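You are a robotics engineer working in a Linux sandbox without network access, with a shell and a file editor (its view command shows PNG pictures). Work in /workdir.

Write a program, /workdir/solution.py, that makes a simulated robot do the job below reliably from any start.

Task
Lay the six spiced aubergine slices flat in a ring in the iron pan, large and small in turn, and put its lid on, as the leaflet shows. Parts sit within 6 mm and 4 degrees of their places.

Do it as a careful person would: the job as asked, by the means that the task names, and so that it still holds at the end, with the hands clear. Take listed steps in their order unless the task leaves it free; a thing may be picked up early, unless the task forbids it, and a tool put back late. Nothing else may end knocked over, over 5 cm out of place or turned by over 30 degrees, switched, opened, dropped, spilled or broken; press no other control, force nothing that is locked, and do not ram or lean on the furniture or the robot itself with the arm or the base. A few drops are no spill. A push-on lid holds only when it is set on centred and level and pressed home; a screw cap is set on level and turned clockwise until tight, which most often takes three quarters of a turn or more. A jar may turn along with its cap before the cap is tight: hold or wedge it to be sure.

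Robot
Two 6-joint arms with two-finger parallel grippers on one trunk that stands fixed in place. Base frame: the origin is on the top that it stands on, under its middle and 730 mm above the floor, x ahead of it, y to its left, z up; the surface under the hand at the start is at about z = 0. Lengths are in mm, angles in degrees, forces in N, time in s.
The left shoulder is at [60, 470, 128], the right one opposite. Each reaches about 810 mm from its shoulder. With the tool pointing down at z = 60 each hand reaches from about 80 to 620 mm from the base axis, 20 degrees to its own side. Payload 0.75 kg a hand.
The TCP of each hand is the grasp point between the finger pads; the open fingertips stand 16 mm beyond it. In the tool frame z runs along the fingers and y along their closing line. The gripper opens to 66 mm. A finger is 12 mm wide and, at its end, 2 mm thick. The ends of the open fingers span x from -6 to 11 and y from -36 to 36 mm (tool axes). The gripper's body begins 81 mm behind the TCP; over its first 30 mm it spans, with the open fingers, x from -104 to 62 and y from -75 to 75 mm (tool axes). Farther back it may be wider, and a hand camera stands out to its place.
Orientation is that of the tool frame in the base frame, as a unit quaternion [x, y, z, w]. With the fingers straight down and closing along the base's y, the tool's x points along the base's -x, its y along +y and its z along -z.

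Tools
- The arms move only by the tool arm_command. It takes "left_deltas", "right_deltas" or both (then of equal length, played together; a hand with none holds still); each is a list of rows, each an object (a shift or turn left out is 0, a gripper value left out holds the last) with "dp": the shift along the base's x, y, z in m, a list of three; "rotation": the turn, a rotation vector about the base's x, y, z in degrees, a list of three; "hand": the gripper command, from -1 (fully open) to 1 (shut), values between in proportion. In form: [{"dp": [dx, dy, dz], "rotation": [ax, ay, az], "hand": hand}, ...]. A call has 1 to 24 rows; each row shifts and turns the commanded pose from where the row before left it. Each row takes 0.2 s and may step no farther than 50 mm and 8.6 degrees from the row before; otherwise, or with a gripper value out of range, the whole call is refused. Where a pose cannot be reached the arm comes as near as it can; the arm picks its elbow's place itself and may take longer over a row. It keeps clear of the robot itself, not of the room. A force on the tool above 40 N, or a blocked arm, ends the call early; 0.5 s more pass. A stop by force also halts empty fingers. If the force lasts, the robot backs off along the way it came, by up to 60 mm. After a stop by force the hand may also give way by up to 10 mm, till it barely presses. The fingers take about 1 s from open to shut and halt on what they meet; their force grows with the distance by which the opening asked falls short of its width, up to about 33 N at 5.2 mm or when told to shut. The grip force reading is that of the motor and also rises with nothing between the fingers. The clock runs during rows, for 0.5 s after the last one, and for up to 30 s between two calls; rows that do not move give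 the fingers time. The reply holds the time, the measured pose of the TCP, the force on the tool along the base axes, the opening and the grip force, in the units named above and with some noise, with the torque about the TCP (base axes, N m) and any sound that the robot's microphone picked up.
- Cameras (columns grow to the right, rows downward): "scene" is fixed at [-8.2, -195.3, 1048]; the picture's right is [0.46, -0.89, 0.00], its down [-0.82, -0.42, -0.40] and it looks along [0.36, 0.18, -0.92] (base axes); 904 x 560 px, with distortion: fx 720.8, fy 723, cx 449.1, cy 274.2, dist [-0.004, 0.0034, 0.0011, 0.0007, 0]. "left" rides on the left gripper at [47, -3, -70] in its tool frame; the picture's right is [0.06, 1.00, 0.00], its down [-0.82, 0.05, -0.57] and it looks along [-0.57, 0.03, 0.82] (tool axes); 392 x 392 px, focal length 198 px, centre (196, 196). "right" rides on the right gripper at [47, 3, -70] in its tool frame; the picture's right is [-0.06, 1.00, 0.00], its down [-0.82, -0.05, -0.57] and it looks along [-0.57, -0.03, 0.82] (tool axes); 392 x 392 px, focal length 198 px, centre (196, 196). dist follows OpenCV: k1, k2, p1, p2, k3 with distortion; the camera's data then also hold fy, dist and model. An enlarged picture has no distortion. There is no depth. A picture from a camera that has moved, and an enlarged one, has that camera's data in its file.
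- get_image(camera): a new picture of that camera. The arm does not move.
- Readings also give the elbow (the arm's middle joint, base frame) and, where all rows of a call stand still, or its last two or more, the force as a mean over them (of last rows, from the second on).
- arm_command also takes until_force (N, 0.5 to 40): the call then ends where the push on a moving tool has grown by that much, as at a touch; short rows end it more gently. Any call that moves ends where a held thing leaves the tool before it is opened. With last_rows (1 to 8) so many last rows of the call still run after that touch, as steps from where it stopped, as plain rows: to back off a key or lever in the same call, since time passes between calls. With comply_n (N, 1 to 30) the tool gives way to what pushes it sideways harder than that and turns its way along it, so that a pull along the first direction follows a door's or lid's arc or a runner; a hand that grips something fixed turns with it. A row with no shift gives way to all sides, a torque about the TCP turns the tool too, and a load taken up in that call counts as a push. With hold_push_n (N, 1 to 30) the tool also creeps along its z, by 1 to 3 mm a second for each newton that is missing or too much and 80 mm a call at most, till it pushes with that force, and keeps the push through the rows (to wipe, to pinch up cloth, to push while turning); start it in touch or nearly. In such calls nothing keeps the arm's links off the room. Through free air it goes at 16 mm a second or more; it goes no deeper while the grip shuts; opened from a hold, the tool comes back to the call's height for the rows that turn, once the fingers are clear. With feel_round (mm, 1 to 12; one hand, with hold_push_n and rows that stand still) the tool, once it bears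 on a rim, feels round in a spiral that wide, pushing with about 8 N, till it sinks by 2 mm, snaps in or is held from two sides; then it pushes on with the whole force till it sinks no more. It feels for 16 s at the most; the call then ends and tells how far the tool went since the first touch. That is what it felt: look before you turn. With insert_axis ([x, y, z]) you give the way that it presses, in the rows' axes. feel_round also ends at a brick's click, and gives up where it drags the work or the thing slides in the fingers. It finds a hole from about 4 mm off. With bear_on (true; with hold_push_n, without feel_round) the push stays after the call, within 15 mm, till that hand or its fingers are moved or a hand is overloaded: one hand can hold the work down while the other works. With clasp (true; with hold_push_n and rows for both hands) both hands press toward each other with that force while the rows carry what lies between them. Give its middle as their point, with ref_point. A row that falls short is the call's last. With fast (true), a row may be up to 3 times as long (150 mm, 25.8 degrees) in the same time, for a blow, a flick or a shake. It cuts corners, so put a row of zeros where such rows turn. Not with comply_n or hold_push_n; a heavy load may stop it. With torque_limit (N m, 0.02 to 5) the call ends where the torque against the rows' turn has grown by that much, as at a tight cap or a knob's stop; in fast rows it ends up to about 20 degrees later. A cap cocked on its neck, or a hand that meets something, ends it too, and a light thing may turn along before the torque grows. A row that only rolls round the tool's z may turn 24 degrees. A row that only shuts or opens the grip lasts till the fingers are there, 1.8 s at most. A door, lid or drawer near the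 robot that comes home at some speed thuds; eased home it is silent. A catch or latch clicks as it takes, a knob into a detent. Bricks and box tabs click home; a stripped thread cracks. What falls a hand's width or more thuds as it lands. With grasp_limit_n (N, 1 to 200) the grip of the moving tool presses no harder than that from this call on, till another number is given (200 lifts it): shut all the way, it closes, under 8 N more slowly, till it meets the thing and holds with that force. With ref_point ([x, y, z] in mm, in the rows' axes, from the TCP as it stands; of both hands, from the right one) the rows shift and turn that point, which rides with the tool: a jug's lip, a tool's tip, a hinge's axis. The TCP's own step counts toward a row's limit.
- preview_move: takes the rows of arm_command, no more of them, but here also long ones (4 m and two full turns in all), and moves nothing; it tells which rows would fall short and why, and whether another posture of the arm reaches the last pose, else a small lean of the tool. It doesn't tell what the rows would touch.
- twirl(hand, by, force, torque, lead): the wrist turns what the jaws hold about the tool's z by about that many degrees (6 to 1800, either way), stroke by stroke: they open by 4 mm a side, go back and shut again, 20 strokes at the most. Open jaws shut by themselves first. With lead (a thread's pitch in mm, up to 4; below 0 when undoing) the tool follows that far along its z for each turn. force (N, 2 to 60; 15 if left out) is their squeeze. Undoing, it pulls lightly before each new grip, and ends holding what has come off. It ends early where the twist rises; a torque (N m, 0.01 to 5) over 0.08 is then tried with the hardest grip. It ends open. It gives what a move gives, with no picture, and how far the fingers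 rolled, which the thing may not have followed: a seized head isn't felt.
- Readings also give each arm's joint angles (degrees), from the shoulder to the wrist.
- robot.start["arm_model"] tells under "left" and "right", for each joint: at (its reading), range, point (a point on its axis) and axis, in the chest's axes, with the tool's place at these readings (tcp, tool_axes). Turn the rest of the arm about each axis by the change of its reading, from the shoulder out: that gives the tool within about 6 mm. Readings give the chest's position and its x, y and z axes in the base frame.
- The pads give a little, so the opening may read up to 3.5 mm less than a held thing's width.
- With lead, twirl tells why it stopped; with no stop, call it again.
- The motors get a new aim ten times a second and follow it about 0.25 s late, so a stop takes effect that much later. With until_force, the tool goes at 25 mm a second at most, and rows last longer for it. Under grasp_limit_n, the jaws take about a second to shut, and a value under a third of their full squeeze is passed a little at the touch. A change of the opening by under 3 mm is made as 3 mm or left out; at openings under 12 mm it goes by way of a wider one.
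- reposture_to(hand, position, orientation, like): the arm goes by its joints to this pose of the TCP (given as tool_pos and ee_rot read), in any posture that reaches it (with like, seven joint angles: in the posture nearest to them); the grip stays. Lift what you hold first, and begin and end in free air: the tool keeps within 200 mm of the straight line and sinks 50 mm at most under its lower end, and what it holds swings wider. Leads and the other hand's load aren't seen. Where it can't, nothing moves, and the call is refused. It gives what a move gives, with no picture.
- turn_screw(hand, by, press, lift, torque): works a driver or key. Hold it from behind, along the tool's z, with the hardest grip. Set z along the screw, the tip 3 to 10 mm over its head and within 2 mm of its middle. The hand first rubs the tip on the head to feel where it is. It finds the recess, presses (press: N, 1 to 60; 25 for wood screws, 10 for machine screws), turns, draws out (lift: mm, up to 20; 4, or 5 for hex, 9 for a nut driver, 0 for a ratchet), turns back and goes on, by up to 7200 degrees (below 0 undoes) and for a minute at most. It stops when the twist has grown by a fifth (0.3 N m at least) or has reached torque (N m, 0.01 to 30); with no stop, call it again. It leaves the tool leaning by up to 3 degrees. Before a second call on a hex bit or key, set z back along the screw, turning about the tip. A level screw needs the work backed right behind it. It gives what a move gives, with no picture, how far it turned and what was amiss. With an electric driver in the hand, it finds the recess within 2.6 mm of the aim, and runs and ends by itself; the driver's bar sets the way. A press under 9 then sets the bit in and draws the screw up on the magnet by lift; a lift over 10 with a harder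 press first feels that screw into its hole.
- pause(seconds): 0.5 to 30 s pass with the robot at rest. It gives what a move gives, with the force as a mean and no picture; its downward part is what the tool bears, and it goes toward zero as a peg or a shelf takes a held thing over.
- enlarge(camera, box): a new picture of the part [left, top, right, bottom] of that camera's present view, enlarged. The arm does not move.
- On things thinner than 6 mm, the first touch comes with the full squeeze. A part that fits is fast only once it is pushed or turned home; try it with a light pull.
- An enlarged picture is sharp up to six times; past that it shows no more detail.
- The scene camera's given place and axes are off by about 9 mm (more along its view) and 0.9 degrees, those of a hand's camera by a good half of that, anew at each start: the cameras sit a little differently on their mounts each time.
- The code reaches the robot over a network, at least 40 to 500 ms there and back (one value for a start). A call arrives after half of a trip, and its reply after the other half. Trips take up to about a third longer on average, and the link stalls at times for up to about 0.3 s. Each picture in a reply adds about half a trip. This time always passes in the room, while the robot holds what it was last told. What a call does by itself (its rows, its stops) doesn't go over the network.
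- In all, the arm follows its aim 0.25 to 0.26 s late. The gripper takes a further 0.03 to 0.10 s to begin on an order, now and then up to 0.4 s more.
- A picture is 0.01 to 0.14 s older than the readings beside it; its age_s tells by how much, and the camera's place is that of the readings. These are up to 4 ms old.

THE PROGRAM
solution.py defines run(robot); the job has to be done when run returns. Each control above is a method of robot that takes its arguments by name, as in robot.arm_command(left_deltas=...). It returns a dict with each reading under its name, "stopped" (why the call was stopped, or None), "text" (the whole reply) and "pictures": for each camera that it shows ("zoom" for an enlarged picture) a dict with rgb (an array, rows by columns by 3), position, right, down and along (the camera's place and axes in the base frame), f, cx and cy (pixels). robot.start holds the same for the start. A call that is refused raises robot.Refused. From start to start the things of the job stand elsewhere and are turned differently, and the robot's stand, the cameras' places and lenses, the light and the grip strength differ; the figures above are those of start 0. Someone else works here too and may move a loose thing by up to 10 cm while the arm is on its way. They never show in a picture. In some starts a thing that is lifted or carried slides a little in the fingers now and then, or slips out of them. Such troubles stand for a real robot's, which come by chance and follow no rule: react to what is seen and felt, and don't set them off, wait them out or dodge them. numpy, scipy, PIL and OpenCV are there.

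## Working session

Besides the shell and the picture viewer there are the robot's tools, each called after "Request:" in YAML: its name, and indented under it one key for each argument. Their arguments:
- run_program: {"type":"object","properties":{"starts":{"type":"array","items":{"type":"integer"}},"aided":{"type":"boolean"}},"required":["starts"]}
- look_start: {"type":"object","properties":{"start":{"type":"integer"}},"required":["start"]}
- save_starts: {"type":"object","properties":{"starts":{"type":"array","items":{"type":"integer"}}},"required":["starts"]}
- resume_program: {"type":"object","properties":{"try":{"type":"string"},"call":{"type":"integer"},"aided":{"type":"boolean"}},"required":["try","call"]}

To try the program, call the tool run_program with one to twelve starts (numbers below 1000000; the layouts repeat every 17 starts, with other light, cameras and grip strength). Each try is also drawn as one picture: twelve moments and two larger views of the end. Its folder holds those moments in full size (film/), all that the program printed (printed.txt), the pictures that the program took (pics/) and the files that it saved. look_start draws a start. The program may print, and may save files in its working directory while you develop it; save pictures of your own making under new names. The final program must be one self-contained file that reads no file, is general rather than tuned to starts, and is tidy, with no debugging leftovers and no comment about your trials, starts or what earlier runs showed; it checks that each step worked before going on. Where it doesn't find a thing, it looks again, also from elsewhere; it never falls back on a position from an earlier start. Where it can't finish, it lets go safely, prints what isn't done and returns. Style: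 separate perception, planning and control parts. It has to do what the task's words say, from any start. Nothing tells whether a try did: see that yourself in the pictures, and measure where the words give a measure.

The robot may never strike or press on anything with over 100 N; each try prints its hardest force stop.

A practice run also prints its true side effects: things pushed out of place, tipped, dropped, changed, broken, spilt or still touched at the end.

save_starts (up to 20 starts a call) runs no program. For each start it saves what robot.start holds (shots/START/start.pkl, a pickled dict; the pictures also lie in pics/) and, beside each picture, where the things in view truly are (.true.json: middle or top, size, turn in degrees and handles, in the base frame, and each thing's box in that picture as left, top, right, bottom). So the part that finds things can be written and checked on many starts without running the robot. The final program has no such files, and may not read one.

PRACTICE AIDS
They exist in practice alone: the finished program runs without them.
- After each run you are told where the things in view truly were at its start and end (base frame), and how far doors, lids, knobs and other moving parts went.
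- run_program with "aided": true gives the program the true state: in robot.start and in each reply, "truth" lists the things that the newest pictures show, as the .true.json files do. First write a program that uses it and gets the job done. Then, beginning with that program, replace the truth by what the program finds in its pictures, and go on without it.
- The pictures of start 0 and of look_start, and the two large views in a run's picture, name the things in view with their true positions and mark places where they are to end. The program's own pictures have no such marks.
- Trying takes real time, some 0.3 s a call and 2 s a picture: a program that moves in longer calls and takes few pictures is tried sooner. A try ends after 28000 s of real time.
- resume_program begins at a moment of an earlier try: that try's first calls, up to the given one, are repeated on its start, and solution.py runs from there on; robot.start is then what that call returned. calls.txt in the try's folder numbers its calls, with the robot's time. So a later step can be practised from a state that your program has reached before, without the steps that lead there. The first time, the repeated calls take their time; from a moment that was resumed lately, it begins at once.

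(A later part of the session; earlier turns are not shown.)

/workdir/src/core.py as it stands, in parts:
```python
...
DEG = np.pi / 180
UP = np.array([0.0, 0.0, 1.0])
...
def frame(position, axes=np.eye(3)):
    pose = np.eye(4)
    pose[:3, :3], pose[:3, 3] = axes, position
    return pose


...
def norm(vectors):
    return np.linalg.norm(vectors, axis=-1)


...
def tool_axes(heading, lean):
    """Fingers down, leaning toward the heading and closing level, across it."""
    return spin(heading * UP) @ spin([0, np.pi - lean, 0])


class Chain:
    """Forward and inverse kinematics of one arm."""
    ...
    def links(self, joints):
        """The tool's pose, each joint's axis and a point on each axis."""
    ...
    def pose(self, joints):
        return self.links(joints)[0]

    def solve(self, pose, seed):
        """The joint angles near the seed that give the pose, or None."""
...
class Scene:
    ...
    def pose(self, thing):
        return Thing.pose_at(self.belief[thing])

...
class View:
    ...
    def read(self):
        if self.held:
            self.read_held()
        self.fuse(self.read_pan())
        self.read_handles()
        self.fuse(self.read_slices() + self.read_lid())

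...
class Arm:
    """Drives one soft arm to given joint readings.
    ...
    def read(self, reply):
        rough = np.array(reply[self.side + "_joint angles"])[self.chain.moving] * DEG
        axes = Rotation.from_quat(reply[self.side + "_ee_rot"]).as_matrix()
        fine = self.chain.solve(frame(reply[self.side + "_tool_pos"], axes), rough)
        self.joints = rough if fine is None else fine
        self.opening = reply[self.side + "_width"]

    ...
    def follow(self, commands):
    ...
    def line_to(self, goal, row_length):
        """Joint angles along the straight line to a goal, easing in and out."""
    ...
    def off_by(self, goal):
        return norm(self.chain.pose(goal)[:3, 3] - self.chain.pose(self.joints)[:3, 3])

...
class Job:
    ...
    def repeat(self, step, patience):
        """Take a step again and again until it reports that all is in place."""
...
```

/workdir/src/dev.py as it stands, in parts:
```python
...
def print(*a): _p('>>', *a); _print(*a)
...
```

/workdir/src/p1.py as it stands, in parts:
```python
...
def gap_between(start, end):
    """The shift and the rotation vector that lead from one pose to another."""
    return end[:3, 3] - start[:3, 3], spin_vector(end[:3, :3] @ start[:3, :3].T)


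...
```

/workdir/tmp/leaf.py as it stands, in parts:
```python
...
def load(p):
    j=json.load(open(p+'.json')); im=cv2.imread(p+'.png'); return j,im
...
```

Request:
run_program:
  starts: [0]
  aided: true

```text
start 0: the program ran to its end; ended at 459 s after 246 calls; force stops 0; side effects: none; picture: runs/008_start0/film.png
truly, at the start (base frame, mm): iron pan middle [343.0, 22.0, 37.0], turned -88.0 degrees; large spiced slice middle [242.0, 316.0, 25.0], turned -88.0 degrees; small spiced slice middle [244.0, 233.0, 25.0], turned -18.0 degrees; large spiced slice middle [332.0, 235.0, 25.0], turned 52.0 degrees; small spiced slice middle [418.0, 322.0, 25.0], turned 122.0 degrees; large spiced slice middle [420.0, 237.0, 25.0], turned -168.0 degrees; small spiced slice middle [330.0, 319.0, 25.0], turned -98.0 degrees; domed pan lid middle [349.0, -279.0, 43.0], turned -162.0 degrees; slice tray middle [331.0, 277.0, 18.0], turned -88.0 degrees; red towel middle [271.0, 478.0, 25.0], its own corners [[364.0, 406.0, 1.0], [257.0, 498.0, 1.0], [221.0, 412.0, 1.0], [352.0, 522.0, 1.0]], 21% lying open; white styling board middle [339.0, 2.0, 6.0], turned -88.0 degrees
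truly, at the end (base frame, mm): iron pan middle [343.0, 22.0, 37.0], turned -88.0 degrees; large spiced slice middle [242.0, 316.0, 25.0], turned -88.0 degrees; small spiced slice middle [244.0, 233.0, 25.0], turned -18.0 degrees; large spiced slice middle [332.0, 235.0, 25.0], turned 52.0 degrees; small spiced slice middle [418.0, 322.0, 25.0], turned 122.0 degrees; large spiced slice middle [417.0, 241.0, 25.0], turned -166.0 degrees; small spiced slice middle [330.0, 319.0, 25.0], turned -98.0 degrees; domed pan lid middle [349.0, -279.0, 43.0], turned -162.0 degrees; red towel middle [271.0, 478.0, 25.0], its own corners [[364.0, 406.0, 1.0], [257.0, 498.0, 1.0], [221.0, 412.0, 1.0], [352.0, 522.0, 1.0]], 21% lying open; slice tray middle [331.0, 277.0, 18.0], turned -88.0 degrees
Looking again: the hand does not get there
Looking again: the pan is not where it was
Looking again: the pan is not where it was
Looking again: the pan is not where it was
Looking again: the pan is not where it was
Looking again: the pan is not where it was
Looking again: the pan is not where it was
Looking again: the pan is not where it was
Looking again: the hand does not get there
Looking again: the pan is not where it was
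Looking again: the pan is not where it was
Looking again: the pan is not where it was
Looking again: the pan is not where it was
Looking again: the pan is not where it was
Looking again: the pan is not where it was
Looking again: the pan is not where it was
Looking again: a pose is out of reach
Looking again: a pose is out of reach
Looking again: a pose is out of reach
Looking again: a pose is out of reach
Looking again: a pose is out of reach
Looking again: a pose is out of reach
Looking again: a pose is out of reach
Looking again: a pose is out of reach
Not done: the ring of slices and the lid
['  EST [99.0, 99.0, 99.0, 99.0, 99.0, 99.0] pan [346.8  22.4 -88.4]'] time 458.9
```

```bash
cd /workdir; head -70 runs/008_start0/dev.txt | cut -c1-220; cat > tmp/gl.py <<'E'
import pickle,sys,numpy as np
np.set_printoptions(suppress=True,precision=2,linewidth=200)
D=180/np.pi
G=[e for e in pickle.load(open(sys.argv[1]+'/ev.pkl','rb')) if e[0]=='glide']
for e in G[int(sys.argv[2]):int(sys.argv[3])]:
    _,side,q0,goal,lead,q1=e
    f=lambda v,p=2:' '.join('%6.*f'%(p,x*D) for x in v)
    print(side[0],f(goal-q0),'|',f(goal-q1),'|',f(lead.mean(0)),'|',f((lead[1]-lead[0])[:3]/2))
E
python3 tmp/gl.py runs/008_start0 0 32
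```

```text
    move 238>6.7
  pic 0 t=5 l [319.4  86.4 216.3] d [ 3.5 -2.3  1. ] n=1 Pan:0.88/0.93 lar:0.75/1.00
    move 34>1.2
  pic 1 t=9 l [351.4  81.3 204.7] d [-0.  -0.6 -0.6] n=1 Pan:0.86/0.92
    move 71>6.2
  pic 2 t=14 l [307.2  40.4 155.1] d [-0.7 -0.5 -0.4] n=1 Pan:0.77/0.94 lar:0.35/1.00
TAKE lar [424.9 239.5  24.2  -0.4  -0.5   0.    0. ] lean 9 cost 0.0
    move 234>3.3
  pic 3 t=21 l [425.4 237.  108.4] d [1.3 0.1 0.6] n=2 lar:1.00/1.00 sma:0.82/0.97
    move 50>0.6
  pic 4 t=24 l [427.4 237.4  58.9] d [-0.3  0.1 -0.3] n=2 lar:1.00/1.00 sma:0.47/0.95
    move 3>1.4 1>2.5 2>1.1
    move 19>3.2 3>1.1
    move 66>1.5
  width 55.4
    move 288>5.5
  pic 5 t=44 l [348.2 -42.5  97.6] d [-0.8 -1.  -1. ] n=2 lar:0.72/1.00 Pan:0.19/0.94 held [ 2.6 -0.5 13.6] [-0.2 -1.1]
    move 34>2.2 2>2.5 3>2.4 2>3.1 3>5.1
  EST [99.0, 99.0, 99.0, 99.0, 99.0, 99.0] pan [347.3  22.  -88.7]
>> Looking again: the hand does not get there
    move 36>1.1
    move 176>3.7
  pic 6 t=59 l [315.6  78.8 228.7] d [0.2 0.8 1. ] n=2 lar:0.72/1.00 Pan:0.53/0.88 held [ 2.4 -0.6 13.9] [-0.4 -1.2]
    move 176>1.1
  pic 7 t=63 l [347.9 -42.4 104.4] d [-0.5 -0.4 -0.6] n=2 lar:0.72/0.97 Pan:0.20/0.96 held [ 2.3 -0.5 14.1] [-0.5 -1.5]
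    move 40>3.9 4>2.3 2>2.1 2>2.7 3>0.4
  pic 8 t=74 l [349.2 -41.7  63.6] d [ 0.2 -0.1 -0.4] n=2 lar:0.72/0.97 Pan:0.14/0.98 held [ 2.1 -0.5 14.2] [-0.6 -1.8]
    move 21>2.3 2>1.9
  pic 9 t=78 l [349.7 -42.9  43.8] d [0.  0.  0.1] n=2 lar:0.72/0.97 held [ 2.  -0.5 14.2] [-0.7 -2.1]
  EST [99.0, 99.0, 99.0, 99.0, 99.0, 99.0] pan [347.2  22.1 -88.6]
>> Looking again: the pan is not where it was
    move 62>2.3
    move 176>4.3
  pic 10 t=85 l [314.7  80.4 229.9] d [-0.   0.5  0.9] n=2 lar:0.72/1.00 Pan:0.53/0.90 held [ 1.9 -0.5 14.3] [-0.8 -2.1]
    move 177>4.8
  pic 11 t=89 l [348.8 -42.2 100.3] d [-0.3 -0.5 -0.4] n=2 lar:0.72/0.97 Pan:0.19/0.96 held [ 1.9 -0.5 14.4] [-0.8 -2.2]
    move 36>2.2 2>1.8
  pic 12 t=94 l [349.8 -41.4  62.2] d [ 0.3 -0.1 -0.6] n=2 lar:0.72/0.97 Pan:0.14/1.00 held [ 1.8 -0.5 14.5] [-0.9 -2.4]
    move 20>1.3
  pic 13 t=96 l [348.6 -40.7  42.2] d [0.  0.1 0. ] n=2 lar:0.72/0.97 held [ 1.7 -0.5 14.5] [-1.  -2.5]
  EST [99.0, 99.0, 99.0, 99.0, 99.0, 99.0] pan [347.3  21.9 -88.6]
>> Looking again: the pan is not where it was
    move 63>0.6
    move 172>5.7
  pic 14 t=103 l [313.   80.2 231.4] d [-0.1  0.6  0.9] n=2 lar:0.72/1.00 Pan:0.53/0.88 held [ 1.7 -0.5 14.5] [-1.  -2.5]
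    move 178>1.7
  pic 15 t=107 l [348.7 -43.3 106.7] d [-0.3 -0.5 -0.2] n=2 lar:0.72/0.97 Pan:0.20/0.93 held [ 1.8 -0.4 14.6] [-1.  -2.6]
    move 42>6.6 7>3.7 4>2.3 2>4.0 4>2.5
  pic 16 t=117 l [348.9 -40.5  61.6] d [ 0.1  0.  -0.8] n=2 lar:0.72/0.97 Pan:0.14/0.98 held [ 1.7 -0.4 14.6] [-1.  -2.7]
    move 19>0.7
  pic 17 t=120 l [349.5 -41.9  42.2] d [0. 0. 0.] n=2 lar:0.72/0.97 held [ 1.6 -0.4 14.6] [-1.1 -2.7]
  EST [99.0, 99.0, 99.0, 99.0, 99.0, 99.0] pan [347.2  22.1 -88.6]
>> Looking again: the pan is not where it was
    move 64>3.8
    move 4>0.3
    move 173>6.1
  pic 18 t=128 l [317.4  81.  230.1] d [-0.1  0.5  0.6] n=2 lar:0.72/1.00 Pan:0.53/0.91 held [ 1.7 -0.5 14.7] [-1.1 -2.7]
    move 177>4.8
  pic 19 t=132 l [347.1 -40.9 110. ] d [-0.3 -0.6  0. ] n=2 lar:0.72/0.97 Pan:0.21/0.95 held [ 1.7 -0.4 14.7] [-1.1 -2.8]
    move 45>9.7 10>4.1 4>1.9
  pic 20 t=139 l [348.5 -40.9  65.6] d [ 0.3 -0.1 -0.7] n=2 lar:0.72/0.97 Pan:0.15/0.95 held [ 1.6 -0.4 14.7] [-1.1 -2.8]
    move 23>1.0
  pic 21 t=142 l [349.  -42.4  43.1] d [-0.   0.1  0. ] n=2 lar:0.72/0.97 held [ 1.6 -0.4 14.8] [-1.1 -2.9]
  EST [99.0, 99.0, 99.0, 99.0, 99.0, 99.0] pan [347.1  22.1 -88.5]
>> Looking again: the pan is not where it was
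    move 63>2.7
    move 171>3.8
  pic 22 t=148 l [313.1  78.  228.3] d [-0.2  0.6  0.5] n=2 lar:0.72/1.00 Pan:0.54/0.89 held [ 1.6 -0.5 14.8] [-1.2 -2.9]
    move 174>3.7
  pic 23 t=152 l [349.5 -43.5 102.7] d [-0.3 -0.5  0.1] n=2 lar:0.72/1.00 Pan:0.19/0.93 held [ 1.6 -0.5 14.9] [-1.2 -3. ]
l  20.30  32.59 -23.44  -0.04 -10.14 -36.22 |   0.29  -0.37  -0.70  -0.38   0.10   0.25 |   0.00   0.00   0.00   0.00   0.00   0.00 |   0.35   0.70   0.60
l  -2.91   5.48  -6.82   0.12   1.57 -38.63 |   0.27  -0.39   0.40  -0.73  -0.50  -0.24 |   0.21  -0.26  -0.48   0.00   0.06   0.18 |   0.41   0.63   0.74
l   6.70   1.91   5.32  -0.58  -7.65  75.69 |  -0.37   0.23  -1.32  -0.03   0.86  -0.21 |   0.40  -0.54  -0.20   0.00  -0.29   0.01 |   0.35   0.55   0.66
l -27.78 -17.17  36.57  -0.06 -29.33 -37.98 |  -0.07   0.25  -0.13  -0.81   0.12   0.46 |   0.14  -0.38  -0.90  -0.02   0.31  -0.13 |   0.28   0.59   0.46
l   0.19   4.30   4.07  -0.87  -8.10   1.14 |   0.14   0.07  -0.02  -0.29   0.09   0.84 |   0.09  -0.20  -0.99  -0.59   0.40   0.19 |   0.29   0.54   0.43
l   0.25   0.32   0.17  -0.55  -0.49   1.11 |  -0.09  -0.01  -0.11   0.09  -0.11  -0.30 |   0.19  -0.16  -1.00  -0.80   0.46   0.78 |   0.32   0.56   0.43
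l  -0.09  -0.01  -0.11   0.09  -0.11  -0.30 |  -0.04  -0.12   0.34   0.11   0.12   0.09 |   0.13  -0.17  -1.08  -0.73   0.39   0.56 |   0.30   0.55   0.40
l  -0.04  -0.12   0.34   0.11   0.12   0.09 |  -0.08  -0.00   0.05  -0.15  -0.11  -0.05 |   0.10  -0.17  -0.84  -0.65   0.47   0.63 |   0.31   0.55   0.34
l  -0.08   1.83   1.41  -0.18  -3.32  -0.02 |   0.12   0.24  -0.57   0.38   0.24  -0.02 |   0.04  -0.17  -0.80  -0.76   0.39   0.59 |   0.33   0.55   0.35
l   0.12   0.24  -0.57   0.38   0.24  -0.02 |   0.13   0.09  -0.10  -0.28  -0.17   0.27 |   0.12  -0.00  -1.20  -0.49   0.56   0.59 |   0.31   0.60   0.30
l  -0.00  -5.62  -5.78   0.00  11.40  -0.01 |   0.01  -0.21   0.03  -0.03  -0.14   0.02 |   0.21   0.06  -1.27  -0.69   0.44   0.59 |   0.33   0.62   0.32
l  28.07  33.90 -56.95   0.30  23.37  -0.21 |  -0.04  -0.05  -0.90   0.22   0.52  -0.42 |   0.21  -0.09  -1.25  -0.69   0.34   0.59 |   0.33   0.66   0.31
l  -0.17   0.51   5.52   0.13  -6.09  -0.49 |  -0.21  -0.22   0.12   0.16  -0.12  -0.46 |   0.18  -0.12  -1.88  -0.53   0.71   0.30 |   0.32   0.65   0.49
l  -0.21  -0.22   0.12   0.16  -0.12  -0.46 |  -0.17  -0.15  -0.00  -0.07   0.31   0.19 |   0.04  -0.27  -1.80  -0.42   0.63  -0.02 |   0.36   0.61   0.52
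l  -0.17  -0.15  -0.00  -0.07   0.31   0.19 |   0.23  -0.10   0.05  -0.04   0.05   0.07 |  -0.08  -0.38  -1.80  -0.46   0.84   0.12 |   0.40   0.64   0.52
l   0.23  -0.10   0.05  -0.04   0.05   0.07 |   0.11   0.00  -0.41   0.01  -0.01  -0.11 |   0.09  -0.45  -1.80  -0.49   0.87   0.17 |   0.35   0.66   0.52
l   0.11   0.00  -0.41   0.01  -0.01  -0.11 |  -0.05   0.16   0.55  -0.10  -0.14   0.21 |   0.16  -0.45  -2.09  -0.49   0.86   0.09 |   0.37   0.66   0.44
l   0.00  -0.28  -6.41  -0.01   6.69   0.07 |   0.03  -0.26   0.34  -0.06  -0.43  -0.08 |   0.13  -0.45  -1.70  -0.49   0.86   0.23 |   0.36   0.66   0.33
l  -3.39 -24.63  19.01  -0.62  14.42  -0.03 |   0.02  -0.17   0.81   0.13  -0.06  -0.09 |   0.13  -0.64  -1.46  -0.49   0.56   0.23 |   0.36   0.61   0.30
l   3.47  24.50 -18.38   0.56 -13.95   0.00 |  -0.03   0.32  -0.64  -0.21   0.44   0.14 |   0.14  -0.75  -0.89  -0.39   0.52   0.17 |   0.36   0.64   0.46
l  -0.07   0.86   6.03  -0.21  -6.48   0.11 |  -0.08   0.22  -0.81   0.25  -0.06   0.01 |   0.12  -0.53  -1.34  -0.54   0.83   0.27 |   0.35   0.71   0.59
l  -0.08   0.22  -0.81   0.25  -0.06   0.01 |   0.00  -0.31   0.57  -0.28   0.04   0.06 |   0.12  -0.38  -1.90  -0.37   0.78   0.28 |   0.35   0.75   0.43
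l   0.00  -0.31   0.57  -0.28   0.04   0.06 |  -0.02  -0.02  -0.34   0.18   0.28  -0.18 |   0.12  -0.59  -1.49  -0.56   0.81   0.28 |   0.35   0.69   0.32
l  -0.02  -0.02  -0.34   0.18   0.28  -0.18 |   0.01  -0.01   0.54  -0.10  -0.60   0.13 |   0.12  -0.60  -1.73  -0.44   1.01   0.15 |   0.35   0.69   0.30
l   0.01  -0.01   0.54  -0.10  -0.60   0.13 |   0.02   0.01  -0.07  -0.10  -0.00   0.15 |   0.12  -0.60  -1.35  -0.50   0.59   0.24 |   0.35   0.69   0.30
l  -0.03   1.14   1.91   0.05  -2.74   0.06 |  -0.03   0.33  -0.21   0.04  -0.07  -0.05 |   0.12  -0.60  -1.40  -0.57   0.58   0.34 |   0.35   0.69   0.30
l  -0.03   0.33  -0.21   0.04  -0.07  -0.05 |  -0.05   0.29  -0.32   0.06   0.60  -0.01 |   0.12  -0.37  -1.54  -0.57   0.53   0.34 |   0.35   0.76   0.30
l   0.00  -0.94 -10.01  -0.01  10.96   0.08 |   0.04  -0.38   0.32   0.03  -0.35   0.04 |   0.12  -0.17  -1.77  -0.53   0.96   0.33 |   0.35   0.82   0.36
l  -3.37 -25.53  20.70  -0.38  12.69  -0.10 |   0.02  -0.13   1.01   0.26  -0.76  -0.16 |   0.12  -0.43  -1.54  -0.53   0.71   0.33 |   0.35   0.74   0.30
l   3.42  25.81 -20.79   0.72 -12.30  -0.04 |   0.08   0.16  -1.22  -0.30   1.08  -0.03 |   0.14  -0.52  -0.84  -0.35   0.17   0.22 |   0.35   0.77   0.50
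l   0.03   0.27   6.31  -0.29  -6.45  -0.10 |   0.06  -0.39   0.37   0.01  -0.45   0.32 |   0.19  -0.41  -1.54  -0.56   0.87   0.20 |   0.37   0.80   0.70
l   0.06  -0.39   0.37   0.01  -0.45   0.32 |   0.01  -0.37   0.40   0.08  -0.38   0.07 |   0.19  -0.68  -1.28  -0.55   0.56   0.43 |   0.37   0.72   0.77
```

```bash
cd /workdir; cat > tmp/exp_joint.py <<'E'

def run(robot):
    import pickle
    st=robot.start; ch=Chain(st['arm_model']['left'],np.array(st['chest position'])); a=Arm(robot,'left',ch); L=[]
    def cmd(tag,qs):
        a.follow(qs); L.append((tag,qs[-1].copy(),a.joints.copy()))
    def goto(p,h,l):
        g=ch.solve(frame(p,tool_axes(h*DEG,l*DEG)),a.joints); path=a.line_to(g,36); cmd('go',list(path[1:])+[g]*2); return g
    g=goto([340,0,130],-58,12)
    for o in list(np.arange(1,9)*.25)+list(2-np.arange(1,17)*.25)+list(-2+np.arange(1,9)*.25): cmd('stair',[g+o*DEG])
    for k in range(5): cmd('wait',[g]*5)
    for s in(1,-1):
        cmd('far',[g-s*3*DEG]*3); cmd('step',[g]); 
        for k in range(3): cmd('wait',[g])
    for s in(1,-1):
        cmd('far',[g-s*3*DEG]*3); cmd('ramp',[g-s*k*.3*DEG for k in range(9,-1,-1)]); 
        for k in range(3): cmd('wait',[g])
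    for s in(1,-1):
        cmd('far',[g-s*3*DEG]*3); cmd('dither',[g+s*k*DEG for k in(0,1.5,-1.25,1,-.8,.6,-.45,.3,-.15,0)]); cmd('wait',[g]*3)
        cmd('far',[g-s*3*DEG]*3); cmd('dither2',[g+s*k*DEG for k in np.repeat((1.2,-1,.8,-.6,.4,-.2,0),2)]); cmd('wait',[g]*3)
    for p,h,l in(([340,0,130],-58,12),([340,-40,110],-70,22),([300,60,110],-20,0),([300,60,110],-110,0),([420,240,110],-30,10),([250,300,110],-40,0),([250,300,110],30,22),([340,250,230],-40,0),([320,80,220],-58,0)):
        g=goto(p,h,l)
        for s in(1,-1):
            cmd('far',[g-s*2*DEG]*3); cmd('map',[g-s*k*.4*DEG for k in range(4,-1,-1)])
    pickle.dump((L,st['arm_model']),open('j.pkl','wb'))
E
cat src/core.py tmp/exp_joint.py > solution.py
```

```text
(no output)
```

Request:
run_program:
  starts: [0,4]
  aided: true

```text
start 0: the program ran to its end; ended at 188 s after 116 calls; force stops 0; side effects: none; picture: runs/009_start0/film.png
truly, at the start (base frame, mm): iron pan middle [343.0, 22.0, 37.0], turned -88.0 degrees; large spiced slice middle [242.0, 316.0, 25.0], turned -88.0 degrees; small spiced slice middle [244.0, 233.0, 25.0], turned -18.0 degrees; large spiced slice middle [332.0, 235.0, 25.0], turned 52.0 degrees; small spiced slice middle [418.0, 322.0, 25.0], turned 122.0 degrees; large spiced slice middle [420.0, 237.0, 25.0], turned -168.0 degrees; small spiced slice middle [330.0, 319.0, 25.0], turned -98.0 degrees; domed pan lid middle [349.0, -279.0, 43.0], turned -162.0 degrees; slice tray middle [331.0, 277.0, 18.0], turned -88.0 degrees; red towel middle [271.0, 478.0, 25.0], its own corners [[364.0, 406.0, 1.0], [257.0, 498.0, 1.0], [221.0, 412.0, 1.0], [352.0, 522.0, 1.0]], 21% lying open; white styling board middle [339.0, 2.0, 6.0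], turned -88.0 degrees
truly, at the end (base frame, mm): iron pan middle [343.0, 22.0, 37.0], turned -88.0 degrees; large spiced slice middle [242.0, 316.0, 25.0], turned -88.0 degrees; small spiced slice middle [244.0, 233.0, 25.0], turned -18.0 degrees; large spiced slice middle [332.0, 235.0, 25.0], turned 52.0 degrees; small spiced slice middle [418.0, 322.0, 25.0], turned 122.0 degrees; large spiced slice middle [420.0, 237.0, 25.0], turned -168.0 degrees; small spiced slice middle [330.0, 319.0, 25.0], turned -98.0 degrees; domed pan lid middle [349.0, -279.0, 43.0], turned -162.0 degrees; white styling board middle [339.0, 2.0, 6.0], turned -88.0 degrees; slice tray middle [331.0, 277.0, 18.0], turned -88.0 degrees; pan leaflet middle [646.0, -20.0, 133.0], turned -90.0 degrees; red towel middle [271.0, 478.0, 25.0], its own corners [[364.0, 406.0, 1.0], [257.0, 498.0, 1.0], [221.0, 412.0, 1.0], [352.0, 522.0, 1.0]], 21% lying open

start 4: the program ran to its end; ended at 166 s after 116 calls; force stops 0; side effects: none; picture: runs/009_start4/film.png
truly, at the start (base frame, mm): iron pan middle [356.0, 0.0, 37.0], turned -90.0 degrees; large spiced slice middle [263.0, 297.0, 25.0], turned -90.0 degrees; small spiced slice middle [263.0, 213.0, 25.0], turned -20.0 degrees; large spiced slice middle [351.0, 213.0, 25.0], turned 50.0 degrees; small spiced slice middle [439.0, 297.0, 25.0], turned 120.0 degrees; large spiced slice middle [439.0, 213.0, 25.0], turned -170.0 degrees; small spiced slice middle [351.0, 297.0, 25.0], turned -100.0 degrees; domed pan lid middle [387.0, -355.0, 43.0], turned -91.0 degrees; slice tray middle [351.0, 255.0, 18.0], turned -90.0 degrees; red towel middle [271.0, 478.0, 25.0], its own corners [[364.0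, 406.0, 1.0], [257.0, 498.0, 1.0], [221.0, 412.0, 1.0], [352.0, 522.0, 1.0]], 21% lying open; white styling board middle [351.0, -20.0, 6.0], turned -90.0 degrees
truly, at the end (base frame, mm): iron pan middle [356.0, 0.0, 37.0], turned -90.0 degrees; large spiced slice middle [263.0, 297.0, 25.0], turned -90.0 degrees; small spiced slice middle [263.0, 213.0, 25.0], turned -20.0 degrees; large spiced slice middle [351.0, 213.0, 25.0], turned 50.0 degrees; small spiced slice middle [439.0, 297.0, 25.0], turned 120.0 degrees; large spiced slice middle [439.0, 213.0, 25.0], turned -170.0 degrees; small spiced slice middle [351.0, 297.0, 25.0], turned -100.0 degrees; domed pan lid middle [387.0, -355.0, 43.0], turned -91.0 degrees; white styling board middle [351.0, -20.0, 6.0], turned -90.0 degrees; slice tray middle [351.0, 255.0, 18.0], turned -90.0 degrees; pan leaflet middle [646.0, -20.0, 133.0], turned -90.0 degrees; red towel middle [271.0, 478.0, 25.0], its own corners [[364.0, 406.0, 1.0], [257.0, 498.0, 1.0], [221.0, 412.0, 1.0], [352.0, 522.0, 1.0]], 21% lying open
```

```bash
cd /workdir; cat > tmp/jp.py <<'E'
import pickle,numpy as np
D=180/np.pi
A,B=[pickle.load(open(f'runs/009_start{s}/j.pkl','rb'))[0] for s in(0,4)]
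f=lambda v:' '.join('%5.2f'%(x*D) for x in v)
for i,(a,b) in enumerate(zip(A,B)):
    if a[0] in('far',) or (a[0]=='stair' and i%2 and i>12): continue
    if i<70: print('%-7s %5.2f'%(a[0],(a[1]-A[0][1])[0]*D),'|',f(a[2]-A[0][1]),'|',f(b[2]-B[0][1]))
    elif a[0]=='map' and A[i-2][0]=='map':
        print(np.round(a[1]*D).astype(int),*[f((L[i-2][1]-L[i-2][2]+L[i][1]-L[i][2])/2)+' f '+f((L[i-2][1]-L[i-2][2]-L[i][1]+L[i][2])/2)+' |' for L in(A,B)])
E
python3 tmp/jp.py
```

```text
go       0.00 | -0.43 -0.52  2.27  0.61 -1.09  0.04 | -0.54 -0.18  1.20  0.64 -0.35 -0.08
stair    0.25 | -0.23 -0.30  2.12  0.62 -0.90 -0.02 | -0.22 -0.20  1.28  0.70 -0.72 -0.18
stair    0.50 | -0.09 -0.12  2.23  1.00 -0.76  0.03 |  0.17  0.15  1.37  0.88 -0.27  0.32
stair    0.75 |  0.15  0.09  2.30  1.26 -0.55  0.11 |  0.36  0.43  1.65  0.96  0.04  0.55
stair    1.00 |  0.38  0.49  2.30  1.55  0.07  0.44 |  0.34  0.78  1.77  1.51  0.46  0.47
stair    1.25 |  0.64  0.90  2.20  1.94  0.44  0.57 |  0.75  0.85  2.26  1.59  0.34  0.86
stair    1.50 |  1.07  1.09  2.51  1.81  0.49  1.12 |  0.95  1.14  2.52  1.96  0.64  0.97
stair    1.75 |  1.28  1.28  3.04  2.14  0.77  1.31 |  1.41  1.37  2.67  1.89  0.90  1.60
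stair    2.00 |  1.55  1.62  3.33  2.51  0.98  1.54 |  1.51  1.41  3.12  2.26  1.01  1.56
stair    1.75 |  1.55  1.76  3.12  2.53  1.30  1.54 |  1.55  1.57  3.03  2.26  0.93  1.55
stair    1.50 |  1.56  1.70  3.21  2.24  0.79  1.20 |  1.54  1.49  2.92  1.95  1.05  1.35
stair    1.25 |  1.43  1.66  2.80  2.05  0.69  1.06 |  1.41  1.40  2.89  1.92  0.66  1.23
stair    1.00 |  1.13  1.69  2.65  1.74  0.48  0.84 |  1.16  1.39  2.86  1.70  0.32  1.03
stair    0.50 |  0.59  1.69  2.01  1.26  0.25  0.24 |  0.63  1.34  2.10  1.19 -0.26  0.40
stair    0.00 |  0.26  1.09  1.60  0.57 -0.42 -0.24 |  0.12  1.25  1.02  0.77 -0.13 -0.07
stair   -0.50 | -0.36  0.46  1.25  0.37 -1.13 -0.76 | -0.37  0.69  1.03  0.22 -0.93 -0.75
stair   -1.00 | -0.79  0.15  0.53 -0.24 -1.31 -1.18 | -0.74  0.25  0.60 -0.43 -1.52 -0.93
stair   -1.50 | -1.46 -0.30 -0.05 -0.51 -1.76 -1.86 | -1.36 -0.45 -0.16 -0.70 -2.22 -1.50
stair   -2.00 | -1.88 -0.72 -0.54 -1.16 -2.28 -2.41 | -1.75 -0.88 -0.49 -1.55 -2.52 -2.09
stair   -1.50 | -1.88 -0.86 -0.34 -0.96 -1.94 -2.30 | -1.78 -0.95 -0.45 -1.10 -1.94 -2.17
stair   -1.00 | -1.54 -0.85  0.09 -0.28 -1.73 -2.04 | -1.48 -0.92  0.10 -0.60 -1.90 -1.76
stair   -0.50 | -1.10 -0.82  0.64  0.05 -1.23 -1.40 | -1.05 -0.87  0.30 -0.09 -1.04 -1.21
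stair    0.00 | -0.63 -0.55  1.45  0.61 -1.11 -0.73 | -0.50 -0.39  0.83  0.30 -0.90 -0.59
wait     0.00 | -0.59 -0.49  1.63  0.62 -1.09 -0.70 | -0.50 -0.44  1.16  0.36 -1.07 -0.60
wait     0.00 | -0.58 -0.51  1.73  0.61 -1.17 -0.68 | -0.47 -0.35  1.05  0.31 -0.90 -0.50
wait     0.00 | -0.56 -0.44  1.69  0.68 -1.09 -0.77 | -0.46 -0.34  1.16  0.30 -1.01 -0.49
wait     0.00 | -0.54 -0.46  1.77  0.67 -1.16 -0.75 | -0.46 -0.28  1.10  0.36 -0.91 -0.51
wait     0.00 | -0.50 -0.47  1.84  0.67 -1.22 -0.72 | -0.45 -0.26  1.06  0.38 -0.90 -0.65
step     0.00 | -0.27  0.17 -0.09  0.47  0.03 -0.59 |  0.12 -0.54  1.30  0.14 -1.04 -0.14
wait     0.00 | -0.29  0.20 -0.03  0.59  0.14 -0.64 |  0.12 -0.37  1.37  0.31 -1.00 -0.07
wait     0.00 | -0.31  0.28 -0.16  0.66  0.29 -0.67 |  0.12 -0.36  1.40  0.31 -1.03 -0.07
wait     0.00 | -0.30  0.27 -0.11  0.65  0.24 -0.66 |  0.10 -0.31  1.34  0.38 -0.93 -0.11
step     0.00 | -0.06  1.26  1.35  0.88 -0.11 -0.21 | -0.12  0.69  2.42  0.81 -0.96 -0.27
wait     0.00 | -0.06  1.15  1.34  0.74 -0.44 -0.18 | -0.11  0.77  1.97  0.59 -0.73 -0.20
wait     0.00 | -0.05  1.15  1.28  0.74 -0.39 -0.23 | -0.10  0.69  2.06  0.53 -0.85 -0.23
wait     0.00 | -0.07  1.22  1.11  0.75 -0.28 -0.25 | -0.07  0.68  2.04  0.53 -0.82 -0.21
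ramp     0.00 | -0.45 -0.60  1.37  0.46 -0.65 -0.36 | -0.42 -0.19  0.47  0.41 -0.54 -0.54
wait     0.00 | -0.37 -0.46  1.43  0.40 -0.71 -0.27 | -0.41 -0.22  0.59  0.40 -0.62 -0.46
wait     0.00 | -0.35 -0.45  1.45  0.40 -0.74 -0.25 | -0.41 -0.23  0.67  0.40 -0.69 -0.47
wait     0.00 | -0.34 -0.46  1.49  0.40 -0.76 -0.24 | -0.40 -0.24  0.72  0.39 -0.73 -0.46
ramp     0.00 |  0.18  1.28  1.64  0.57 -0.41  0.04 |  0.10  1.39  1.00  0.68 -0.19 -0.16
wait     0.00 |  0.14  1.20  1.70  0.62 -0.55 -0.01 |  0.08  1.36  0.84  0.63 -0.09 -0.17
wait     0.00 |  0.13  1.23  1.54  0.62 -0.42  0.04 |  0.08  1.30  0.76  0.55 -0.31 -0.21
wait     0.00 |  0.12  1.26  1.42  0.62 -0.32  0.02 |  0.05  1.23  0.83  0.60 -0.48 -0.25
dither   0.00 |  0.13  0.17  1.46  0.51 -0.66 -0.31 | -0.09  0.01  1.50  0.61 -0.85 -0.29
wait     0.00 |  0.13  0.18  1.45  0.50 -0.64 -0.25 | -0.06 -0.06  1.64  0.55 -1.02 -0.25
dither2  0.00 | -0.01 -0.02  1.80  0.40 -0.99 -0.26 | -0.06  0.23  1.26  0.22 -1.01 -0.18
wait     0.00 | -0.01 -0.04  1.67  0.46 -0.74 -0.28 | -0.06  0.23  1.27  0.22 -1.02 -0.18
dither   0.00 | -0.30  0.08  1.66  0.58 -0.50 -0.44 | -0.02 -0.22  1.32  0.50 -0.38 -0.30
wait     0.00 | -0.29  0.11  1.55  0.57 -0.42 -0.43 | -0.03 -0.18  1.24  0.51 -0.34 -0.31
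dither2  0.00 | -0.21  0.17  1.51  0.56 -0.45 -0.40 | -0.30  0.17  1.12  0.43 -0.77 -0.46
wait     0.00 | -0.20  0.20  1.40  0.56 -0.37 -0.39 | -0.30  0.17  1.12  0.43 -0.77 -0.46
[59 31 64  0 73  1] -0.02 -0.78 -0.83 -0.44  0.40  0.12 f  0.33  0.74  0.47  0.11  0.09  0.23 |  0.09 -0.26 -1.28 -0.30  0.70  0.15 f  0.33  0.76  0.39  0.13  0.07  0.28 |
[ 60  33  67   4  58 -12]  0.20 -0.50 -1.54 -0.81  0.81  0.69 f  0.47  0.70  0.47 -0.07  0.02  0.54 |  0.29 -0.44 -1.46 -0.94  0.76  0.90 f  0.27  0.83  0.24  0.17  0.14  0.18 |
[60 25 77  0 78 40] -0.22 -0.16 -1.14  0.29  0.88 -0.20 f  0.33  0.69  0.36  0.18  0.07  0.35 | -0.25 -0.38 -0.88  0.25  0.43 -0.32 f  0.43  0.67  0.48 -0.06  0.00  0.62 |
[ 60  25  77   0  78 -50]  0.30 -1.08  0.06 -0.90 -0.64  0.37 f  0.40  0.71  0.37  0.05  0.06  0.46 |  0.45 -0.92 -0.12 -1.18 -0.55  0.83 f  0.35  0.78  0.27  0.10  0.14  0.55 |
[ 33  10 100  -1  59   3]  0.38 -0.02 -1.00 -0.68  0.32  0.74 f  0.27  0.61  0.32  0.27  0.31 -0.00 |  0.10 -0.27 -0.61 -0.47  0.56  0.13 f  0.29  0.75  0.12  0.21  0.20  0.18 |
[ 42 -15 129   0  66   2]  0.35  0.62 -0.59 -0.61 -0.19  0.73 f  0.28  0.48  0.46  0.02  0.04  0.27 |  0.07  0.43 -0.42 -0.47 -0.15  0.20 f  0.36  0.39  0.45  0.00  0.08  0.30 |
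[ 59 -16 133 -24  64 100] -0.86  0.39 -0.58  0.68 -0.48 -0.96 f  0.32  0.52  0.30  0.24  0.18  0.27 | -0.95  0.21 -0.27  0.75 -0.88 -0.81 f  0.08  0.26  0.34  0.34  0.13  0.00 |
[38 -1 90  0 90 -2]  0.35  0.07 -0.88 -0.67  0.24  0.41 f  0.37  0.63  0.16  0.12  0.31  0.29 |  0.20 -0.15 -0.53 -0.51  0.42  0.16 f  0.20  0.53  0.37  0.17  0.18  0.01 |
[56 23 60  0 97 -2]  0.29 -0.47 -0.87 -0.63  0.50  0.24 f  0.39  0.62  0.21  0.06  0.16  0.27 |  0.17 -0.69 -0.23 -0.47  0.39  0.35 f  0.30  0.66  0.26  0.06  0.08  0.23 |
```

```bash
cd /workdir; cat > tmp/exp_joint2.py <<'E'

class Arm2(Arm):
    FRICTION=np.array([0.3,0.6,0.3,0.1,0.1,0.25])*DEG
    GAIN=0.8; TINY=0.04; HOLD=2
    def base(self):
        st=self.robot.start; s=self.side
        r=self.robot.reposture_to(hand=s,position=st[s+'_tool_pos'],orientation=st[s+'_ee_rot'],like=st[s+'_joint angles']); print(r['text'][-300:], st[s+'_tool_pos'],r[s+'_tool_pos'],r['time_s'])
        self.command=frame(st[s+'_tool_pos'],Rotation.from_quat(st[s+'_ee_rot']).as_matrix()); self.read(r)
        self.bias=np.zeros(6); self.way=np.zeros(6); self.lead=np.zeros(6)
    def glide(self,goal,row_length,learn=True):
        path=self.line_to(goal,row_length); path=np.vstack([path]+[path[-1:]]*self.HOLD); cs=[]; moved=np.zeros(6,bool)
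        for step,j in zip(np.diff(path,axis=0),path[1:]):
            m=np.abs(step)>self.TINY*DEG; moved|=m
            self.way=np.where(m,np.sign(step),self.way)
            self.lead=self.lead+np.clip(self.bias+self.way*self.FRICTION-self.lead,-.45*DEG,.45*DEG)
            cs.append(j+self.lead)
        self.follow(cs)
        self.bias=self.bias+self.GAIN*np.clip(cs[-1]-self.joints-self.way*self.FRICTION-self.bias,-2*DEG,2*DEG)
    def wrist_goal(self,goal,J):
        tool,ax,pt=self.chain.links(self.joints); Jc=np.cross(ax,tool[:3,3]-pt).T
        g=self.joints.copy(); g[J]+=np.linalg.lstsq(Jc[:,J],self.chain.pose(goal)[:3,3]-tool[:3,3],rcond=None)[0]; return g
def run(robot):
    import pickle
    st=robot.start; ch=Chain(st['arm_model']['left'],np.array(st['chest position'])); a=Arm2(robot,'left',ch); a.base(); rng=np.random.default_rng(0); R={}; B=[]
    for i in range(48):
        var=(i//2)%4
        a.GAIN=(0.8,0.8,1,0.55)[var]
        if i%2: p=np.r_[343,22,190]+np.r_[rng.uniform(-60,60,2),0]; h,l=rng.uniform(-100,-20),25
        else: p=np.r_[330,277,190]+np.r_[rng.uniform(-90,90),rng.uniform(-45,45),0]; h,l=rng.uniform(-80,10),rng.choice([0,15])
        p[2]=170
        out=[]
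        for dz,pace,n in((0,36,0),(-48,14,2),(-19,14,2)):
            p=p+np.r_[rng.normal(size=2)*.7,dz]; g=ch.solve(frame(p,tool_axes(h*DEG,l*DEG)),a.joints)
            a.glide(g,pace); out.append(a.off_by(g))
            for k in range(n):
                a.glide(a.wrist_goal(g,[2,3,4]) if var in(1,2) and a.off_by(g)<4 else g,pace); out.append(a.off_by(g))
        B.append((g,a.bias.copy())); R.setdefault((var,i%2),[]).append(out+[norm((g-a.joints)[[3,4]])/DEG])
        g=ch.solve(frame(p+67*UP,tool_axes(h*DEG,l*DEG)),a.joints); a.glide(g,14)
    for k in sorted(R): print(k,np.mean(R[k],0).round(1),np.max(R[k],0).round(1))
    pickle.dump((B,st['arm_model']),open('j.pkl','wb'))
E
cat src/core.py tmp/exp_joint2.py > solution.py
```

```text
(no output)
```

Request:
run_program:
  starts: [0,4]
  aided: true

```text
start 0: the program ran to its end; ended at 771 s after 385 calls; force stops 0; side effects: none; picture: runs/010_start0/film.png
truly, at the start (base frame, mm): iron pan middle [343.0, 22.0, 37.0], turned -88.0 degrees; large spiced slice middle [242.0, 316.0, 25.0], turned -88.0 degrees; small spiced slice middle [244.0, 233.0, 25.0], turned -18.0 degrees; large spiced slice middle [332.0, 235.0, 25.0], turned 52.0 degrees; small spiced slice middle [418.0, 322.0, 25.0], turned 122.0 degrees; large spiced slice middle [420.0, 237.0, 25.0], turned -168.0 degrees; small spiced slice middle [330.0, 319.0, 25.0], turned -98.0 degrees; domed pan lid middle [349.0, -279.0, 43.0], turned -162.0 degrees; slice tray middle [331.0, 277.0, 18.0], turned -88.0 degrees; red towel middle [271.0, 478.0, 25.0], its own corners [[364.0, 406.0, 1.0], [257.0, 498.0, 1.0], [221.0, 412.0, 1.0], [352.0, 522.0, 1.0]], 21% lying open; white styling board middle [339.0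, 2.0, 6.0], turned -88.0 degrees
truly, at the end (base frame, mm): iron pan middle [343.0, 22.0, 37.0], turned -88.0 degrees; large spiced slice middle [242.0, 316.0, 25.0], turned -88.0 degrees; small spiced slice middle [244.0, 233.0, 25.0], turned -18.0 degrees; large spiced slice middle [332.0, 235.0, 25.0], turned 52.0 degrees; small spiced slice middle [418.0, 322.0, 25.0], turned 122.0 degrees; large spiced slice middle [420.0, 237.0, 25.0], turned -168.0 degrees; small spiced slice middle [330.0, 319.0, 25.0], turned -98.0 degrees; domed pan lid middle [349.0, -279.0, 43.0], turned -162.0 degrees; white styling board middle [339.0, 2.0, 6.0], turned -88.0 degrees; pan leaflet middle [646.0, -20.0, 133.0], turned -90.0 degrees; slice tray middle [331.0, 277.0, 18.0], turned -88.0 degrees
wrist_force: [0.4, 0.1, 0.8]
right_moment: [0.0, -0.01, 0.02]
right_width: 66.0
right_gripper_force: 0.0
right_joint angles: [0.1, -3.7, 0.0, 99.4, -0.1, 85.5, -0.3]
right_elbow: [100.0, -470.1, 431.2]
chest position: [-0.0, 0.1, 128.1]
chest axes: [[1.0, 0.0, 0.0], [0.0, 1.0, 0.0], [0.0, 0.0, 1.0]] [288.6, 304.1, 315.6] [288.9, 303.9, 314.3] 0.9
(0, 0) [5.5 1.8 1.7 1.5 1.3 1.8 1.3 0.2] [10.3  3.2  2.4  2.4  1.8  3.   2.4  0.4]
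(0, 1) [4.4 1.4 2.2 1.8 2.2 1.4 1.2 0.3] [6.8 2.6 5.2 2.6 4.3 2.1 1.8 0.4]
(1, 0) [6.1 2.1 1.8 1.2 1.8 0.8 1.2 0.4] [9.5 2.9 3.1 1.7 3.6 1.4 1.9 0.7]
(1, 1) [4.3 2.1 1.6 1.5 1.7 1.5 1.2 0.5] [6.9 3.6 3.4 2.5 2.2 2.5 1.8 0.8]
(2, 0) [4.7 2.5 1.6 1.2 2.6 1.5 1.3 0.8] [5.7 4.8 2.6 2.5 3.9 2.1 1.8 1.5]
(2, 1) [6.  2.5 1.5 1.2 2.6 1.1 1.5 0.6] [8.7 3.5 2.2 2.  3.2 1.6 2.5 1. ]
(3, 0) [4.7 1.8 0.6 1.8 1.5 1.2 2.  0.2] [6.8 2.7 0.8 2.3 1.8 1.9 2.9 0.4]
(3, 1) [5.9 2.  3.6 1.4 2.  1.2 0.8 0.2] [7.6 4.1 7.  3.1 3.3 1.9 1.  0.4]

start 4: the program ran to its end; ended at 694 s after 385 calls; force stops 0; side effects: none; picture: runs/010_start4/film.png
truly, at the start (base frame, mm): iron pan middle [356.0, 0.0, 37.0], turned -90.0 degrees; large spiced slice middle [263.0, 297.0, 25.0], turned -90.0 degrees; small spiced slice middle [263.0, 213.0, 25.0], turned -20.0 degrees; large spiced slice middle [351.0, 213.0, 25.0], turned 50.0 degrees; small spiced slice middle [439.0, 297.0, 25.0], turned 120.0 degrees; large spiced slice middle [439.0, 213.0, 25.0], turned -170.0 degrees; small spiced slice middle [351.0, 297.0, 25.0], turned -100.0 degrees; domed pan lid middle [387.0, -355.0, 43.0], turned -91.0 degrees; slice tray middle [351.0, 255.0, 18.0], turned -90.0 degrees; red towel middle [271.0, 478.0, 25.0], its own corners [[364.0, 406.0, 1.0], [257.0, 498.0, 1.0], [221.0, 412.0, 1.0], [352.0, 522.0, 1.0]], 21% lying open; white styling board middle [351.0, -20.0, 6.0], turned -90.0 degrees
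truly, at the end (base frame, mm): iron pan middle [356.0, 0.0, 37.0], turned -90.0 degrees; large spiced slice middle [263.0, 297.0, 25.0], turned -90.0 degrees; small spiced slice middle [263.0, 213.0, 25.0], turned -20.0 degrees; large spiced slice middle [351.0, 213.0, 25.0], turned 50.0 degrees; small spiced slice middle [439.0, 297.0, 25.0], turned 120.0 degrees; large spiced slice middle [439.0, 213.0, 25.0], turned -170.0 degrees; small spiced slice middle [351.0, 297.0, 25.0], turned -100.0 degrees; domed pan lid middle [387.0, -355.0, 43.0], turned -91.0 degrees; white styling board middle [351.0, -20.0, 6.0], turned -90.0 degrees; slice tray middle [351.0, 255.0, 18.0], turned -90.0 degrees; pan leaflet middle [646.0, -20.0, 133.0], turned -90.0 degrees
ist_force: [-0.6, 0.2, 0.3]
right_moment: [0.01, -0.04, 0.04]
right_width: 66.1
right_gripper_force: 0.0
right_joint angles: [0.1, -3.7, 0.0, 99.4, -0.1, 85.6, -0.2]
right_elbow: [100.0, -470.0, 430.9]
chest position: [0.1, -0.0, 128.1]
chest axes: [[1.0, 0.0, 0.0], [0.0, 1.0, 0.0], [0.0, 0.0, 1.0]] [334.7, 332.4, 264.3] [334.7, 332.0, 262.8] 0.8
(0, 0) [5.1 1.6 1.4 1.4 1.4 1.4 1.3 0.4] [9.6 2.1 2.3 1.9 2.3 2.3 2.8 0.8]
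(0, 1) [4.3 2.5 2.  1.3 2.9 0.9 1.4 0.3] [7.  5.5 3.4 2.2 4.4 1.3 2.5 0.5]
(1, 0) [3.8 1.5 1.7 1.6 2.4 1.  1.6 0.3] [7.6 2.3 2.3 3.  3.1 2.1 3.  0.6]
(1, 1) [3.6 1.9 1.3 1.3 2.5 1.  1.5 0.6] [4.7 3.3 2.8 2.1 3.3 1.4 2.8 1. ]
(2, 0) [4.  2.2 1.6 1.2 2.4 1.  1.5 0.3] [4.6 3.8 2.  1.5 3.9 2.  2.2 0.7]
(2, 1) [5.1 2.4 2.  1.3 2.2 1.7 1.5 0.4] [7.9 3.  4.1 1.9 4.7 3.1 2.7 0.6]
(3, 0) [4.  2.  1.1 2.1 1.5 1.8 1.7 0.3] [7.7 3.2 2.1 2.6 2.2 3.1 2.1 0.4]
(3, 1) [5.7 1.8 3.2 1.3 1.3 1.3 1.3 0.3] [7.2 2.7 5.9 2.2 2.2 2.2 1.8 0.4]
```

```bash
cd /workdir; cat > tmp/jp2.py <<'E'
import pickle
exec(open('src/p1.py').read())
np.set_printoptions(suppress=True,precision=2,linewidth=200)
for s in(0,4):
    L,am=pickle.load(open(f'runs/009_start{s}/j.pkl','rb')); ch=Chain(am['left'],np.array([0,0,128.]))
    seg=L[15:25]; Q=np.array([x[2]-x[1] for x in seg]); print('joint sd',Q.std(0)/DEG); print(np.corrcoef(Q.T))
    E=np.array([np.r_[gap_between(ch.pose(x[1]),ch.pose(x[2]))] for x in seg]); E-=E.mean(0); E[:,3:]/=DEG; print(E)
for s in(0,4):
    B,am=pickle.load(open(f'runs/010_start{s}/j.pkl','rb'))
    for g,b in B[::5]: print((g/DEG).round(),b/DEG)
E
python3 tmp/jp2.py
```

```text
joint sd [0.11 0.14 0.16 0.13 0.16 0.11]
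[[ 1.    0.16 -0.33 -0.79  0.43  0.89]
 [ 0.16  1.   -0.77 -0.15  0.89  0.07]
 [-0.33 -0.77  1.    0.33 -0.84 -0.15]
 [-0.79 -0.15  0.33  1.   -0.27 -0.61]
 [ 0.43  0.89 -0.84 -0.27  1.    0.37]
 [ 0.89  0.07 -0.15 -0.61  0.37  1.  ]]
[[-0.51  0.33  2.14 -0.23 -0.1   0.  ]
 [-0.61  0.27  0.9   0.08 -0.29 -0.07]
 [-1.4   0.56 -0.88  0.3   0.12  0.06]
 [-0.27 -0.09  1.12 -0.23 -0.12  0.04]
 [ 0.18  1.   -0.83 -0.07  0.18  0.07]
 [-0.46 -0.36  0.2   0.05 -0.04  0.03]
 [ 1.72  0.42  0.09 -0.13 -0.08  0.01]
 [ 0.52 -0.34 -0.06 -0.04  0.14  0.04]
 [ 0.34 -0.86 -1.63  0.19  0.14 -0.05]
 [ 0.48 -0.92 -1.04  0.09  0.04 -0.12]]
joint sd [0.05 0.1  0.19 0.11 0.23 0.09]
[[ 1.    0.37  0.4  -0.75  0.05  0.2 ]
 [ 0.37  1.   -0.37 -0.1   0.77 -0.18]
 [ 0.4  -0.37  1.   -0.45 -0.62 -0.02]
 [-0.75 -0.1  -0.45  1.    0.22 -0.21]
 [ 0.05  0.77 -0.62  0.22  1.   -0.28]
 [ 0.2  -0.18 -0.02 -0.21 -0.28  1.  ]]
[[-0.7   1.08  0.19 -0.04  0.   -0.  ]
 [ 0.2   0.43  1.55  0.01  0.1   0.14]
 [-0.99  0.62  0.17  0.24  0.22 -0.06]
 [-0.16  1.06 -0.83  0.18  0.12 -0.06]
 [-0.51  0.16 -1.78  0.28  0.05 -0.16]
 [-0.65  0.3  -1.95  0.24  0.08  0.09]
 [ 0.93 -0.81  1.04 -0.31 -0.16 -0.  ]
 [ 0.73 -1.28  1.49 -0.45 -0.08  0.12]
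 [ 0.85 -1.09  0.62 -0.27 -0.18  0.04]
 [ 0.29 -0.46 -0.49  0.11 -0.15 -0.1 ]]
[ 36.   6. 108.  -0.  67. -40.] [-0.18 -0.92 -0.48  0.17 -0.14 -0.22]
[ 63.  33.  70. -15.  57.  36.] [ 0.02 -1.15 -0.8   0.03 -0.04 -0.18]
[ 29.  -1. 117. -11.  52.  41.] [ 0.02 -0.97 -0.39 -0.06 -0.27  0.05]
[ 61.  22.  88. -16.  49.  37.] [-0.1  -1.11 -0.57 -0.12 -0.14  0.03]
[ 32. -15. 133.  -1.  48.   4.] [ 0.39 -0.83 -0.91 -0.18  0.31  0.68]
[ 63.  30.  74. -14.  54.  34.] [ 0.08 -1.16 -0.83  0.16  0.47 -0.02]
[ 27.   4. 110.  -0.  66. -11.] [ 0.06 -0.64 -0.72 -0.09  0.43  0.28]
[ 51.  13. 101.  19.  46. -44.] [ 0.01 -1.13 -0.63  0.08  0.04  0.23]
[ 49. -18. 135.  -5.  49.  19.] [ 0.34 -0.99 -0.73 -0.02  0.41  0.41]
[62. 16. 97. -3. 42.  6.] [ 0.04 -1.36 -0.28  0.12  0.03 -0.22]
[ 36.   6. 108.  -0.  67. -40.] [-0.12 -0.88 -0.59  0.17 -0.27 -0.36]
[ 63.  33.  70. -15.  57.  36.] [ 0.03 -1.46 -0.35 -0.11 -0.4  -0.25]
[ 29.  -1. 117. -11.  52.  41.] [ 0.09 -0.93 -0.23 -0.38 -0.25  0.31]
[ 61.  22.  88. -16.  49.  37.] [ 0.07 -1.3  -0.26 -0.29 -0.28  0.25]
[ 32. -16. 133.  -1.  48.   4.] [ 0.3  -1.19 -0.21 -0.3  -0.36  0.48]
[ 63.  30.  74. -14.  54.  34.] [ 0.05 -1.65  0.16 -0.49 -0.52  0.25]
[ 27.   4. 110.  -0.  66. -11.] [-0.03 -1.11 -0.03 -0.14 -0.29 -0.19]
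[ 51.  13. 101.  19.  46. -44.] [ 0.3  -1.27  0.17 -0.36 -0.85  0.57]
[ 49. -18. 135.  -5.  49.  19.] [ 0.63 -0.68 -0.13 -0.52 -0.52  0.49]
[62. 16. 97. -3. 42.  6.] [ 0.25 -1.5  -0.13 -0.71 -0.54  0.55]
```

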